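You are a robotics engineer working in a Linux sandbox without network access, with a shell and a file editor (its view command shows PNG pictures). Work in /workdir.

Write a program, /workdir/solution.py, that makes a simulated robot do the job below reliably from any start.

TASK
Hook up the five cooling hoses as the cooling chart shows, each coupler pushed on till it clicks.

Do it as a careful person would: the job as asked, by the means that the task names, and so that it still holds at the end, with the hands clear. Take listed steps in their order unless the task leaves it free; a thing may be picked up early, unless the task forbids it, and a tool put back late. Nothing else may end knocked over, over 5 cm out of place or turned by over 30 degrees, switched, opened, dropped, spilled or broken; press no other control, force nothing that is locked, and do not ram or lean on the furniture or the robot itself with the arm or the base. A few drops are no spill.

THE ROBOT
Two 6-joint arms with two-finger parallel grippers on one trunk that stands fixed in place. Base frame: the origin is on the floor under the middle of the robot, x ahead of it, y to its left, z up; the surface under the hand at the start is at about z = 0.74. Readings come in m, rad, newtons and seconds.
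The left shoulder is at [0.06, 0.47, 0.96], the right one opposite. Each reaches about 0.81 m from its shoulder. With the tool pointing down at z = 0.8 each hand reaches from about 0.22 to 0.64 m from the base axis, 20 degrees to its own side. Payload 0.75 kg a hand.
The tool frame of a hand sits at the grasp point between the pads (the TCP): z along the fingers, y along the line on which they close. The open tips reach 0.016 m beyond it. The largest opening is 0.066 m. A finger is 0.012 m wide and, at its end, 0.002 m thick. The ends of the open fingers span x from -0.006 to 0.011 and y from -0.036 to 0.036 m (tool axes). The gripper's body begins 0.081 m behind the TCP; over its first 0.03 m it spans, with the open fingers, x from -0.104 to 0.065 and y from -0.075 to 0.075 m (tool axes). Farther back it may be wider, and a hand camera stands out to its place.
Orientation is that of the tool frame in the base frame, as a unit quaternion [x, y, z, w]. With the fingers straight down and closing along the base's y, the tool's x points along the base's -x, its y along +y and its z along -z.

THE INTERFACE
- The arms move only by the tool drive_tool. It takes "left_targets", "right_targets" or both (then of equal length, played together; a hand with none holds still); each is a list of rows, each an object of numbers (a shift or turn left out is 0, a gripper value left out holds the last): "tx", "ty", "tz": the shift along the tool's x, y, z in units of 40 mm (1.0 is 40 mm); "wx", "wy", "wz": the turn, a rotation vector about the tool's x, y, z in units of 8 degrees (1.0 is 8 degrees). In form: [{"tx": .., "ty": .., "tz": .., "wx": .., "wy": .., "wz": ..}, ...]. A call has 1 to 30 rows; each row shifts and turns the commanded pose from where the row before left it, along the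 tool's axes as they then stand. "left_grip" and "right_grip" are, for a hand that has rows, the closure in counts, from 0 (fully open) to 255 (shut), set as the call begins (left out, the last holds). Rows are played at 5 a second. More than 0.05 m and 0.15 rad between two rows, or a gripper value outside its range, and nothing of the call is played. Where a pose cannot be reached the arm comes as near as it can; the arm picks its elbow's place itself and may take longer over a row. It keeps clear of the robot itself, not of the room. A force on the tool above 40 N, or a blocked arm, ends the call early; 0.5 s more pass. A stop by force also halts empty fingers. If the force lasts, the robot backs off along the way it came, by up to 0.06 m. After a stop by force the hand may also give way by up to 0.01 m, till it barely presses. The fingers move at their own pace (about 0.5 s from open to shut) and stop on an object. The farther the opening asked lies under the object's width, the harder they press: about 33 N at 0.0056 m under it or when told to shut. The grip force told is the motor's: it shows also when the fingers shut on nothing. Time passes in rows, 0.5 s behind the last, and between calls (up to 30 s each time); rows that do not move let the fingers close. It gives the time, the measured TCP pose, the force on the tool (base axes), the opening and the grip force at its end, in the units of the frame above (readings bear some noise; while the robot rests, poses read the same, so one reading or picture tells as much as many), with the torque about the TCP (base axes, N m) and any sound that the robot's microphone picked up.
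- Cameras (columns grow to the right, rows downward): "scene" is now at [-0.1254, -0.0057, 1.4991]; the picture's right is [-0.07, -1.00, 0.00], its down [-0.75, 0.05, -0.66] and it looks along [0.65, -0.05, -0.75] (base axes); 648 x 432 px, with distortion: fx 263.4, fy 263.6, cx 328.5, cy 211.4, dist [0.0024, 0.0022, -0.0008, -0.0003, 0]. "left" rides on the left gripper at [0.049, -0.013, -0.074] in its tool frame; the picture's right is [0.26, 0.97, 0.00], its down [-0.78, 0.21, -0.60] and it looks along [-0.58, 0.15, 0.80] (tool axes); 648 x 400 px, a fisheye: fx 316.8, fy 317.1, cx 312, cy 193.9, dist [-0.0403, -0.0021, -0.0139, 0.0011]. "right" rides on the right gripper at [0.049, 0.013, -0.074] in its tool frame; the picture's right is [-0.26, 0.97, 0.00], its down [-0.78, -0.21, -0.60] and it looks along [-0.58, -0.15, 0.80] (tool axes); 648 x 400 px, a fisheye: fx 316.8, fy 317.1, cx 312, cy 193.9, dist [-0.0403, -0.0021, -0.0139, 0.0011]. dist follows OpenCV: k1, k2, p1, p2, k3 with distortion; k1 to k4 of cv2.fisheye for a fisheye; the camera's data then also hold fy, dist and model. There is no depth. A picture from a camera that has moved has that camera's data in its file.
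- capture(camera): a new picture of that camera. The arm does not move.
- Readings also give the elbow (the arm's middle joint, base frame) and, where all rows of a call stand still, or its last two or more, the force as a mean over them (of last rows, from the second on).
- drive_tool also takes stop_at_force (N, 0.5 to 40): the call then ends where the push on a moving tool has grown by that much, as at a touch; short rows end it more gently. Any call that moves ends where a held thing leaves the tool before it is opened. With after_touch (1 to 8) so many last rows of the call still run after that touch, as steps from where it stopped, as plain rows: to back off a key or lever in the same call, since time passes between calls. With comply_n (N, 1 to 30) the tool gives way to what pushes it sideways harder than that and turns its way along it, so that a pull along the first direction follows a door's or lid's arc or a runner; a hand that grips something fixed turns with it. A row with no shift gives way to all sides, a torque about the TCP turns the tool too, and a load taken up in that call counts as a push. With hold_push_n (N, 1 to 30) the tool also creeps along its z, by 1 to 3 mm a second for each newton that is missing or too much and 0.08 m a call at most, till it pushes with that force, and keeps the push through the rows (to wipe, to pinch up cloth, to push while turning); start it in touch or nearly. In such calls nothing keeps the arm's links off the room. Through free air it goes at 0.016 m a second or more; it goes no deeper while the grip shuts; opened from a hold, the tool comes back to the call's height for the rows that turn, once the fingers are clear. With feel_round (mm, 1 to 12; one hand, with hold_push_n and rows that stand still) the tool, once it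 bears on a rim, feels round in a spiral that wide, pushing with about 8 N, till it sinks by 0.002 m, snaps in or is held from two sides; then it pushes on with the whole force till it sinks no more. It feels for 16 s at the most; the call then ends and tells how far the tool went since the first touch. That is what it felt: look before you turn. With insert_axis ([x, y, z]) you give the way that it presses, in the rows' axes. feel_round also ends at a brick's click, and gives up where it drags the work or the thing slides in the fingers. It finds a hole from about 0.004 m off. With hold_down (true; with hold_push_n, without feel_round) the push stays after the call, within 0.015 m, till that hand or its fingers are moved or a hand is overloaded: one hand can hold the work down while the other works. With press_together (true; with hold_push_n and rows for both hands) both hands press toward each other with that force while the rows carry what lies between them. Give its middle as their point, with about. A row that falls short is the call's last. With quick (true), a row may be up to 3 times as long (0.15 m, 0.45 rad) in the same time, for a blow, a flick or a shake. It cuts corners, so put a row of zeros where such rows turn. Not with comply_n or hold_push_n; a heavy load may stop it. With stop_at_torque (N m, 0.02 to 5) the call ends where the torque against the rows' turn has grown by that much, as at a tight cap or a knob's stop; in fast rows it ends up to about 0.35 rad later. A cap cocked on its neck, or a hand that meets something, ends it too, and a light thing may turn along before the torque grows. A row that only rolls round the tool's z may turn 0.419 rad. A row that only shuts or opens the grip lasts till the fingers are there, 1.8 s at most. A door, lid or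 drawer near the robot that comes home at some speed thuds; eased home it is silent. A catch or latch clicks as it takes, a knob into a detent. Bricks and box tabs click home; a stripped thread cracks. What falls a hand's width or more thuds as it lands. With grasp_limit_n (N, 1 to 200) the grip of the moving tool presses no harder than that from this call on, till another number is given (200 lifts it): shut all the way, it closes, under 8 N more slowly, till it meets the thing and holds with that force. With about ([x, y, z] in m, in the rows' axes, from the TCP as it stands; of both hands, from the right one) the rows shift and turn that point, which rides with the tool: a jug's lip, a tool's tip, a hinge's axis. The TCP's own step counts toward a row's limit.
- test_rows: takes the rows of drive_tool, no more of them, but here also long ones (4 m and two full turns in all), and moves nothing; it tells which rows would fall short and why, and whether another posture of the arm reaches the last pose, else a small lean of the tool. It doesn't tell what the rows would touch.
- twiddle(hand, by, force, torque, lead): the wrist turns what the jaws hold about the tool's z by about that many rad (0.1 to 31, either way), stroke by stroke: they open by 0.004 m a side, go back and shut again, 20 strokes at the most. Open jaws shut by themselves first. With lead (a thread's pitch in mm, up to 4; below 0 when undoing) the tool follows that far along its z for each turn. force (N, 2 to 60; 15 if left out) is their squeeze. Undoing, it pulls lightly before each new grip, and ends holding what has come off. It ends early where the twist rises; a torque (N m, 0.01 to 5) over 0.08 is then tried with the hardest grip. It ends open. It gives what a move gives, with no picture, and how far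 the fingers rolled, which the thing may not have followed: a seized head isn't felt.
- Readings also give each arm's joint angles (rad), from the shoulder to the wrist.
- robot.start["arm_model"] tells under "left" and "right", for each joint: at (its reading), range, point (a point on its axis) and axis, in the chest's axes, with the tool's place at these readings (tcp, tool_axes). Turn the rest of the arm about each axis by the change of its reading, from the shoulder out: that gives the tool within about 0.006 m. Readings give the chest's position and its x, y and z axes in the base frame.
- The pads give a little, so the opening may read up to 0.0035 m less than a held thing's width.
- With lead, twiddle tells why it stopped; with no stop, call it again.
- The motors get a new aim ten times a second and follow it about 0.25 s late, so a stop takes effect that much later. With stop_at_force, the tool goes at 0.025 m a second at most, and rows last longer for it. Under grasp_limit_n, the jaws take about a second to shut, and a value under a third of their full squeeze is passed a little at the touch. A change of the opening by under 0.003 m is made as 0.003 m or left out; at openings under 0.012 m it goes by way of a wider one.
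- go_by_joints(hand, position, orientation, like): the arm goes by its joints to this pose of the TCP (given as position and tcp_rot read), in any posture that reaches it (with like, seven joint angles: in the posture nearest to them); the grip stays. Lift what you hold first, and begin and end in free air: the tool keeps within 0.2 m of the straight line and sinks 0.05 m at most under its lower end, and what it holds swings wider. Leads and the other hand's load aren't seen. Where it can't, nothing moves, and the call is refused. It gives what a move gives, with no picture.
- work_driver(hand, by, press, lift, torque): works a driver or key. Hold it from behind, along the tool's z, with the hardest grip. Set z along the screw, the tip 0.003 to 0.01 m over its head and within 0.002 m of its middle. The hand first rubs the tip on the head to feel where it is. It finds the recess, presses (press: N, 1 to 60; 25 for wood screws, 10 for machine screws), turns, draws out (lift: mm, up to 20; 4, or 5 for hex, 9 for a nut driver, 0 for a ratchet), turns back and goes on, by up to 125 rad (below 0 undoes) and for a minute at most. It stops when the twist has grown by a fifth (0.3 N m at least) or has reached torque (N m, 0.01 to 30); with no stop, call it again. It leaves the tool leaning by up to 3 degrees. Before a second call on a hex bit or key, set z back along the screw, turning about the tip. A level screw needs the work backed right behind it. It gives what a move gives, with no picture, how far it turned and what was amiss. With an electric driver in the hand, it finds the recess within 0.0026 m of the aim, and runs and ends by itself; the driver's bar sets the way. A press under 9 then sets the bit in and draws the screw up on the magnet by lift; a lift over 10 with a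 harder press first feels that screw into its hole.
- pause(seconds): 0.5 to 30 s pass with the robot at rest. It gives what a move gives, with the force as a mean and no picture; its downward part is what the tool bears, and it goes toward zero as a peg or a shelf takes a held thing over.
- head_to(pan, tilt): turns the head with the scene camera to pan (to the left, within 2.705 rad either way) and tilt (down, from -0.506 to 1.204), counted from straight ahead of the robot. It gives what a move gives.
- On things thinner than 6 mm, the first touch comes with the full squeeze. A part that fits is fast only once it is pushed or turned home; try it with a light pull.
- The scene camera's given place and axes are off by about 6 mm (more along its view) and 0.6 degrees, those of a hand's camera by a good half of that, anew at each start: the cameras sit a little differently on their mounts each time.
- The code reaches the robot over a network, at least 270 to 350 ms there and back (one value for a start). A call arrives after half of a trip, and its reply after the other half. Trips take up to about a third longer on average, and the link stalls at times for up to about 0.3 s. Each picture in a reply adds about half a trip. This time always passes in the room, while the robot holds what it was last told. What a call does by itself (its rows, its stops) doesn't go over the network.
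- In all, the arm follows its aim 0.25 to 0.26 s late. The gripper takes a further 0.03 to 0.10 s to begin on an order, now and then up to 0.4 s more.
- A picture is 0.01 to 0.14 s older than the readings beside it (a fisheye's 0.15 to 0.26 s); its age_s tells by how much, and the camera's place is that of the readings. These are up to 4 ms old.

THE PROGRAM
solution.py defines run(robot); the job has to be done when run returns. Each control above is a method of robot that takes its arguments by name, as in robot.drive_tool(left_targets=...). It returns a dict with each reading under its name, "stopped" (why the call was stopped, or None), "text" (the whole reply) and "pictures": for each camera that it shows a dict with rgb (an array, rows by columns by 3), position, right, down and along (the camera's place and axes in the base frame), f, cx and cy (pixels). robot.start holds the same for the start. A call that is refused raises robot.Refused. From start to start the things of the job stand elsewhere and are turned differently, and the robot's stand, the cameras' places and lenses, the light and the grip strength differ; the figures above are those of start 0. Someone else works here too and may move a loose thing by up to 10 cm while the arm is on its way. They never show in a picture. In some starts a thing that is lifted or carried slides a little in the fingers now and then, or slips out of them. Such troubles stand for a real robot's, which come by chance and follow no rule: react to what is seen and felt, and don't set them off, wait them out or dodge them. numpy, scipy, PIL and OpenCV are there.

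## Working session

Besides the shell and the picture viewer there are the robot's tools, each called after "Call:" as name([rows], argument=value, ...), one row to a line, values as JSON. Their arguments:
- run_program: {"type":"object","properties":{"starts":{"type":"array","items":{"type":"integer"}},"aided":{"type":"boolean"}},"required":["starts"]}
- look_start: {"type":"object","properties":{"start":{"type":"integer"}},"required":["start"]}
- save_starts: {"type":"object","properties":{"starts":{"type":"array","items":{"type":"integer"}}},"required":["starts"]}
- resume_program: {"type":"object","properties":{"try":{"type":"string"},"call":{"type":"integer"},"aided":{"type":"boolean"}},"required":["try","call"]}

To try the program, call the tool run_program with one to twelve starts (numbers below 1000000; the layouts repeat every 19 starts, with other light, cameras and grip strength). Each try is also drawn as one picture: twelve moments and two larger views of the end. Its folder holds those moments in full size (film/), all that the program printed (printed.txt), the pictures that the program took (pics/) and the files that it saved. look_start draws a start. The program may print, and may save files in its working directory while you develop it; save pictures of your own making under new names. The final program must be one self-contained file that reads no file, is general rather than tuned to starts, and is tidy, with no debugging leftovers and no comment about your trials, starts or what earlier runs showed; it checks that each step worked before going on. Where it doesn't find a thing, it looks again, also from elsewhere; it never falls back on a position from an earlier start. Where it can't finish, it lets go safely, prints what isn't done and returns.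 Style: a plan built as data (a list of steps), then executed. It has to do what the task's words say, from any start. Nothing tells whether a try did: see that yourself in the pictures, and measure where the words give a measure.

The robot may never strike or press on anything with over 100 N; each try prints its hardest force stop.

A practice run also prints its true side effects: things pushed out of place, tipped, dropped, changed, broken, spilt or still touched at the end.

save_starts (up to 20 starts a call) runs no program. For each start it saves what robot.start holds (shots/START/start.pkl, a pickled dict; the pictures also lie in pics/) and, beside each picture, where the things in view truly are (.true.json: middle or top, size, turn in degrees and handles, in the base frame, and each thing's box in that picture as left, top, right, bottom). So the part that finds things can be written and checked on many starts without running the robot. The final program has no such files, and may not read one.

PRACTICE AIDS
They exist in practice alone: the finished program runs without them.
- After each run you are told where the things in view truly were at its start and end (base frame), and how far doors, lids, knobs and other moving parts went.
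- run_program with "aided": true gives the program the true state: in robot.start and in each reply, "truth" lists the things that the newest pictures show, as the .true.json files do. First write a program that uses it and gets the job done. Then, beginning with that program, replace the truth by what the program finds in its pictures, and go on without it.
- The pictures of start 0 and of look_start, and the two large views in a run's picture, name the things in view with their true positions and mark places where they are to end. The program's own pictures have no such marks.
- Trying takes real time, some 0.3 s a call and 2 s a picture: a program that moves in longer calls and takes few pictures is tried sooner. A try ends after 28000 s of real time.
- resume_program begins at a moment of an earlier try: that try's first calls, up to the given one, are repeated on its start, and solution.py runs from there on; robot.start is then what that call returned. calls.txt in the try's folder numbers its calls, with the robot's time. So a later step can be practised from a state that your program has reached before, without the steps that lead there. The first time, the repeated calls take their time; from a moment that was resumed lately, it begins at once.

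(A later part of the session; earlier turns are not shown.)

View /workdir/runs/056_start175/film.png

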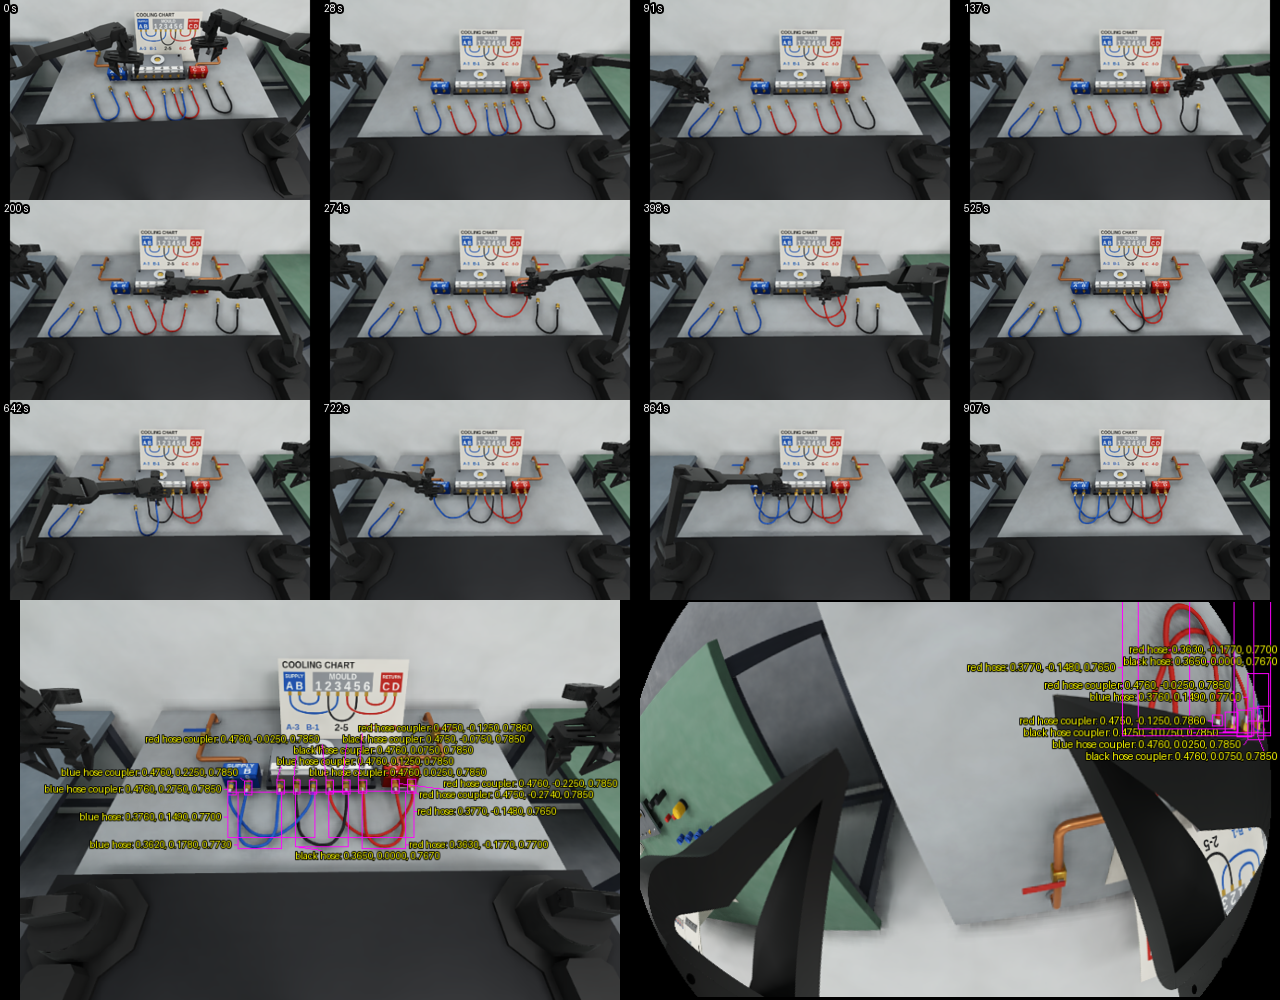

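```bash
cd /workdir && python3 - <<'E'
import glob
from PIL import Image, ImageDraw
ds=sorted(glob.glob('runs/056_start*'))
W,H=420,330
m=Image.new('RGB',(W*4,H*3))
for i,d in enumerate(ds):
    f=sorted(glob.glob(d+'/film/*.png'))[-1]
    im=Image.open(f).convert('RGB'); w,h=im.size
    c=im.crop((int(w*.27),int(h*.08),int(w*.79),int(h*.69))).resize((W,H),Image.LANCZOS)
    ImageDraw.Draw(c).text((4,4),d[-3:],fill=(255,0,0))
    m.paste(c,(W*(i%4),H*(i//4)))
m.save('v/ends056.png')
E
ls runs/056_start175/pics | grep png | tr '\n' ' '; grep -vE "drive_tool|capture|go_by" runs/056_start175/calls.txt | head; awk '{print $4}' runs/056_start175/calls.txt | cut -c1 | tr -d '\n'
```

```text
000_left.png 000_right.png 000_scene.png 005_scene.png 009_left.png 013_left.png 019_right.png 023_right.png 027_scene.png 030_left.png 032_left.png 056_scene.png 059_right.png 061_right.png 082_scene.png 085_right.png 087_right.png 099_right.png 101_right.png 126_scene.png 128_right.png 130_right.png 137_right.png 139_right.png 165_scene.png 167_right.png 169_right.png 181_right.png 183_right.png 206_scene.png 208_right.png 210_right.png 216_right.png 219_right.png 241_scene.png 243_right.png 245_right.png 258_right.png 260_right.png 284_scene.png 286_left.png 288_left.png 299_scene.png 301_left.png 303_left.png 309_left.png 311_left.png 332_scene.png 334_left.png 336_left.png 347_left.png 349_left.png 372_scene.png 374_left.png 376_left.png 382_left.png 384_left.png 406_scene.png 408_left.png 410_left.png 420_left.png 423_left.png 444_scene.png 446_left.png 448_left.png 454_left.png 456_left.png 479_scene.png 481_left.png 483_left.png 487_right.png 489_right.png 492_scene.png 3 5.3 s head_to
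33 78.1 s pause
54 130.3 s pause
75 182.1 s pause
148 329.9 s pause
219 472.1 s pause
305 635.4 s pause
376 771.4 s pause
gghcgdcddcdggdcddcdgcdcdcdddddddpddddddddgcdcdcddddddpddddddddgcdcdcddddddpddcdcddddddddddddddddddddgcdcdcdddddcdcdddddddddddddddddddddgcdcdcddddddpddcdcdddddddddddddddddddgcdcdcdddddcdcdddddddddddddddddddgcdcdcdddddddpdddcdcddddddddddddddddddddgcdcdcdddddddddgcdcdcdddddcdcddddddddddddddddddgcdcdcddddddpddcdcddddddddddddddddddddgcdcdcdddddcdcdddddddddddddddddddgcdcdcddddddpddcdcdddddddddddddddddddgcdcdcdddddcdcddddddddddddddddddddgcdcdcdgdcdcdgc
```

View /workdir/v/ends056.png

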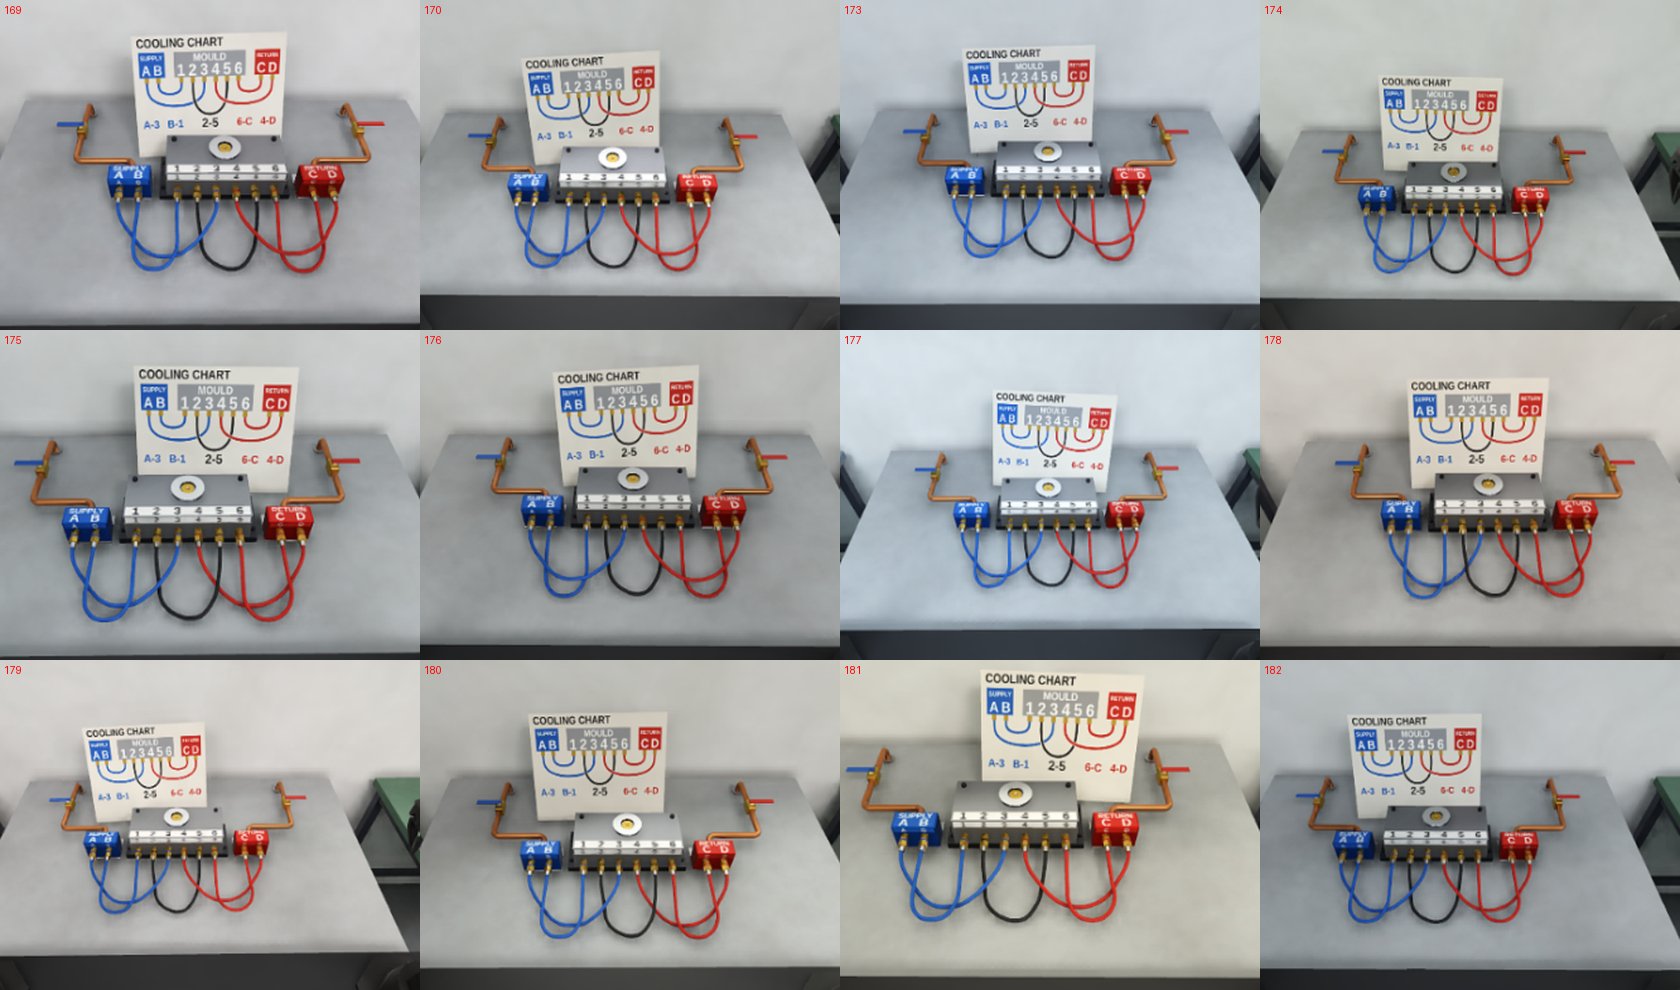

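```bash
cd /workdir && python3 - <<'E'
from PIL import Image
d='runs/056_start175/pics/'
fs=['284_scene','288_left','299_scene','303_left']
m=Image.new('RGB',(648*2,432*2))
for i,f in enumerate(fs): m.paste(Image.open(d+f+'.png').convert('RGB'),(648*(i%2),432*(i//2)))
m.save('v/slip175.png')
E
cmp solution.py runs/056_start182/solution.py && echo "solution.py is the tested file"
```

```text
solution.py is the tested file
```

View /workdir/v/slip175.png

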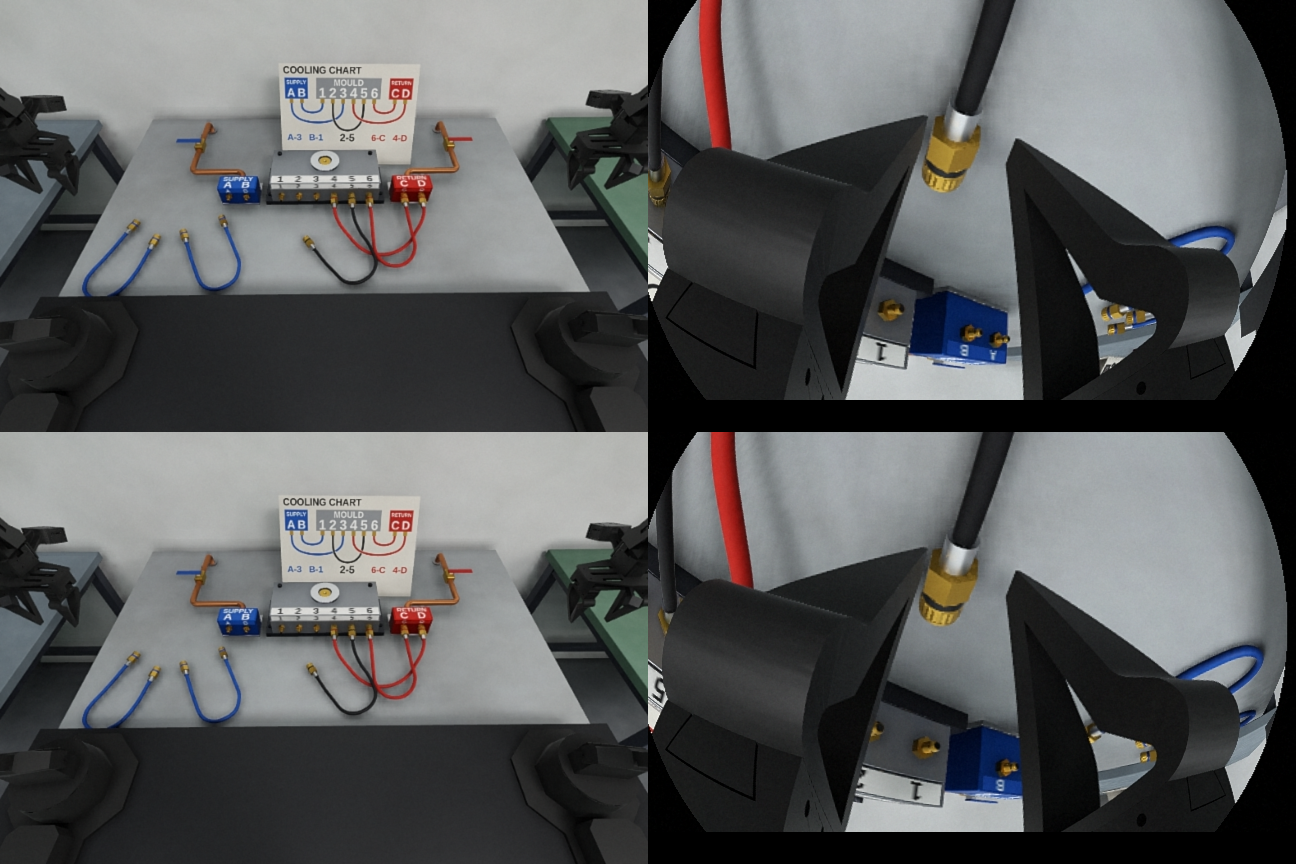

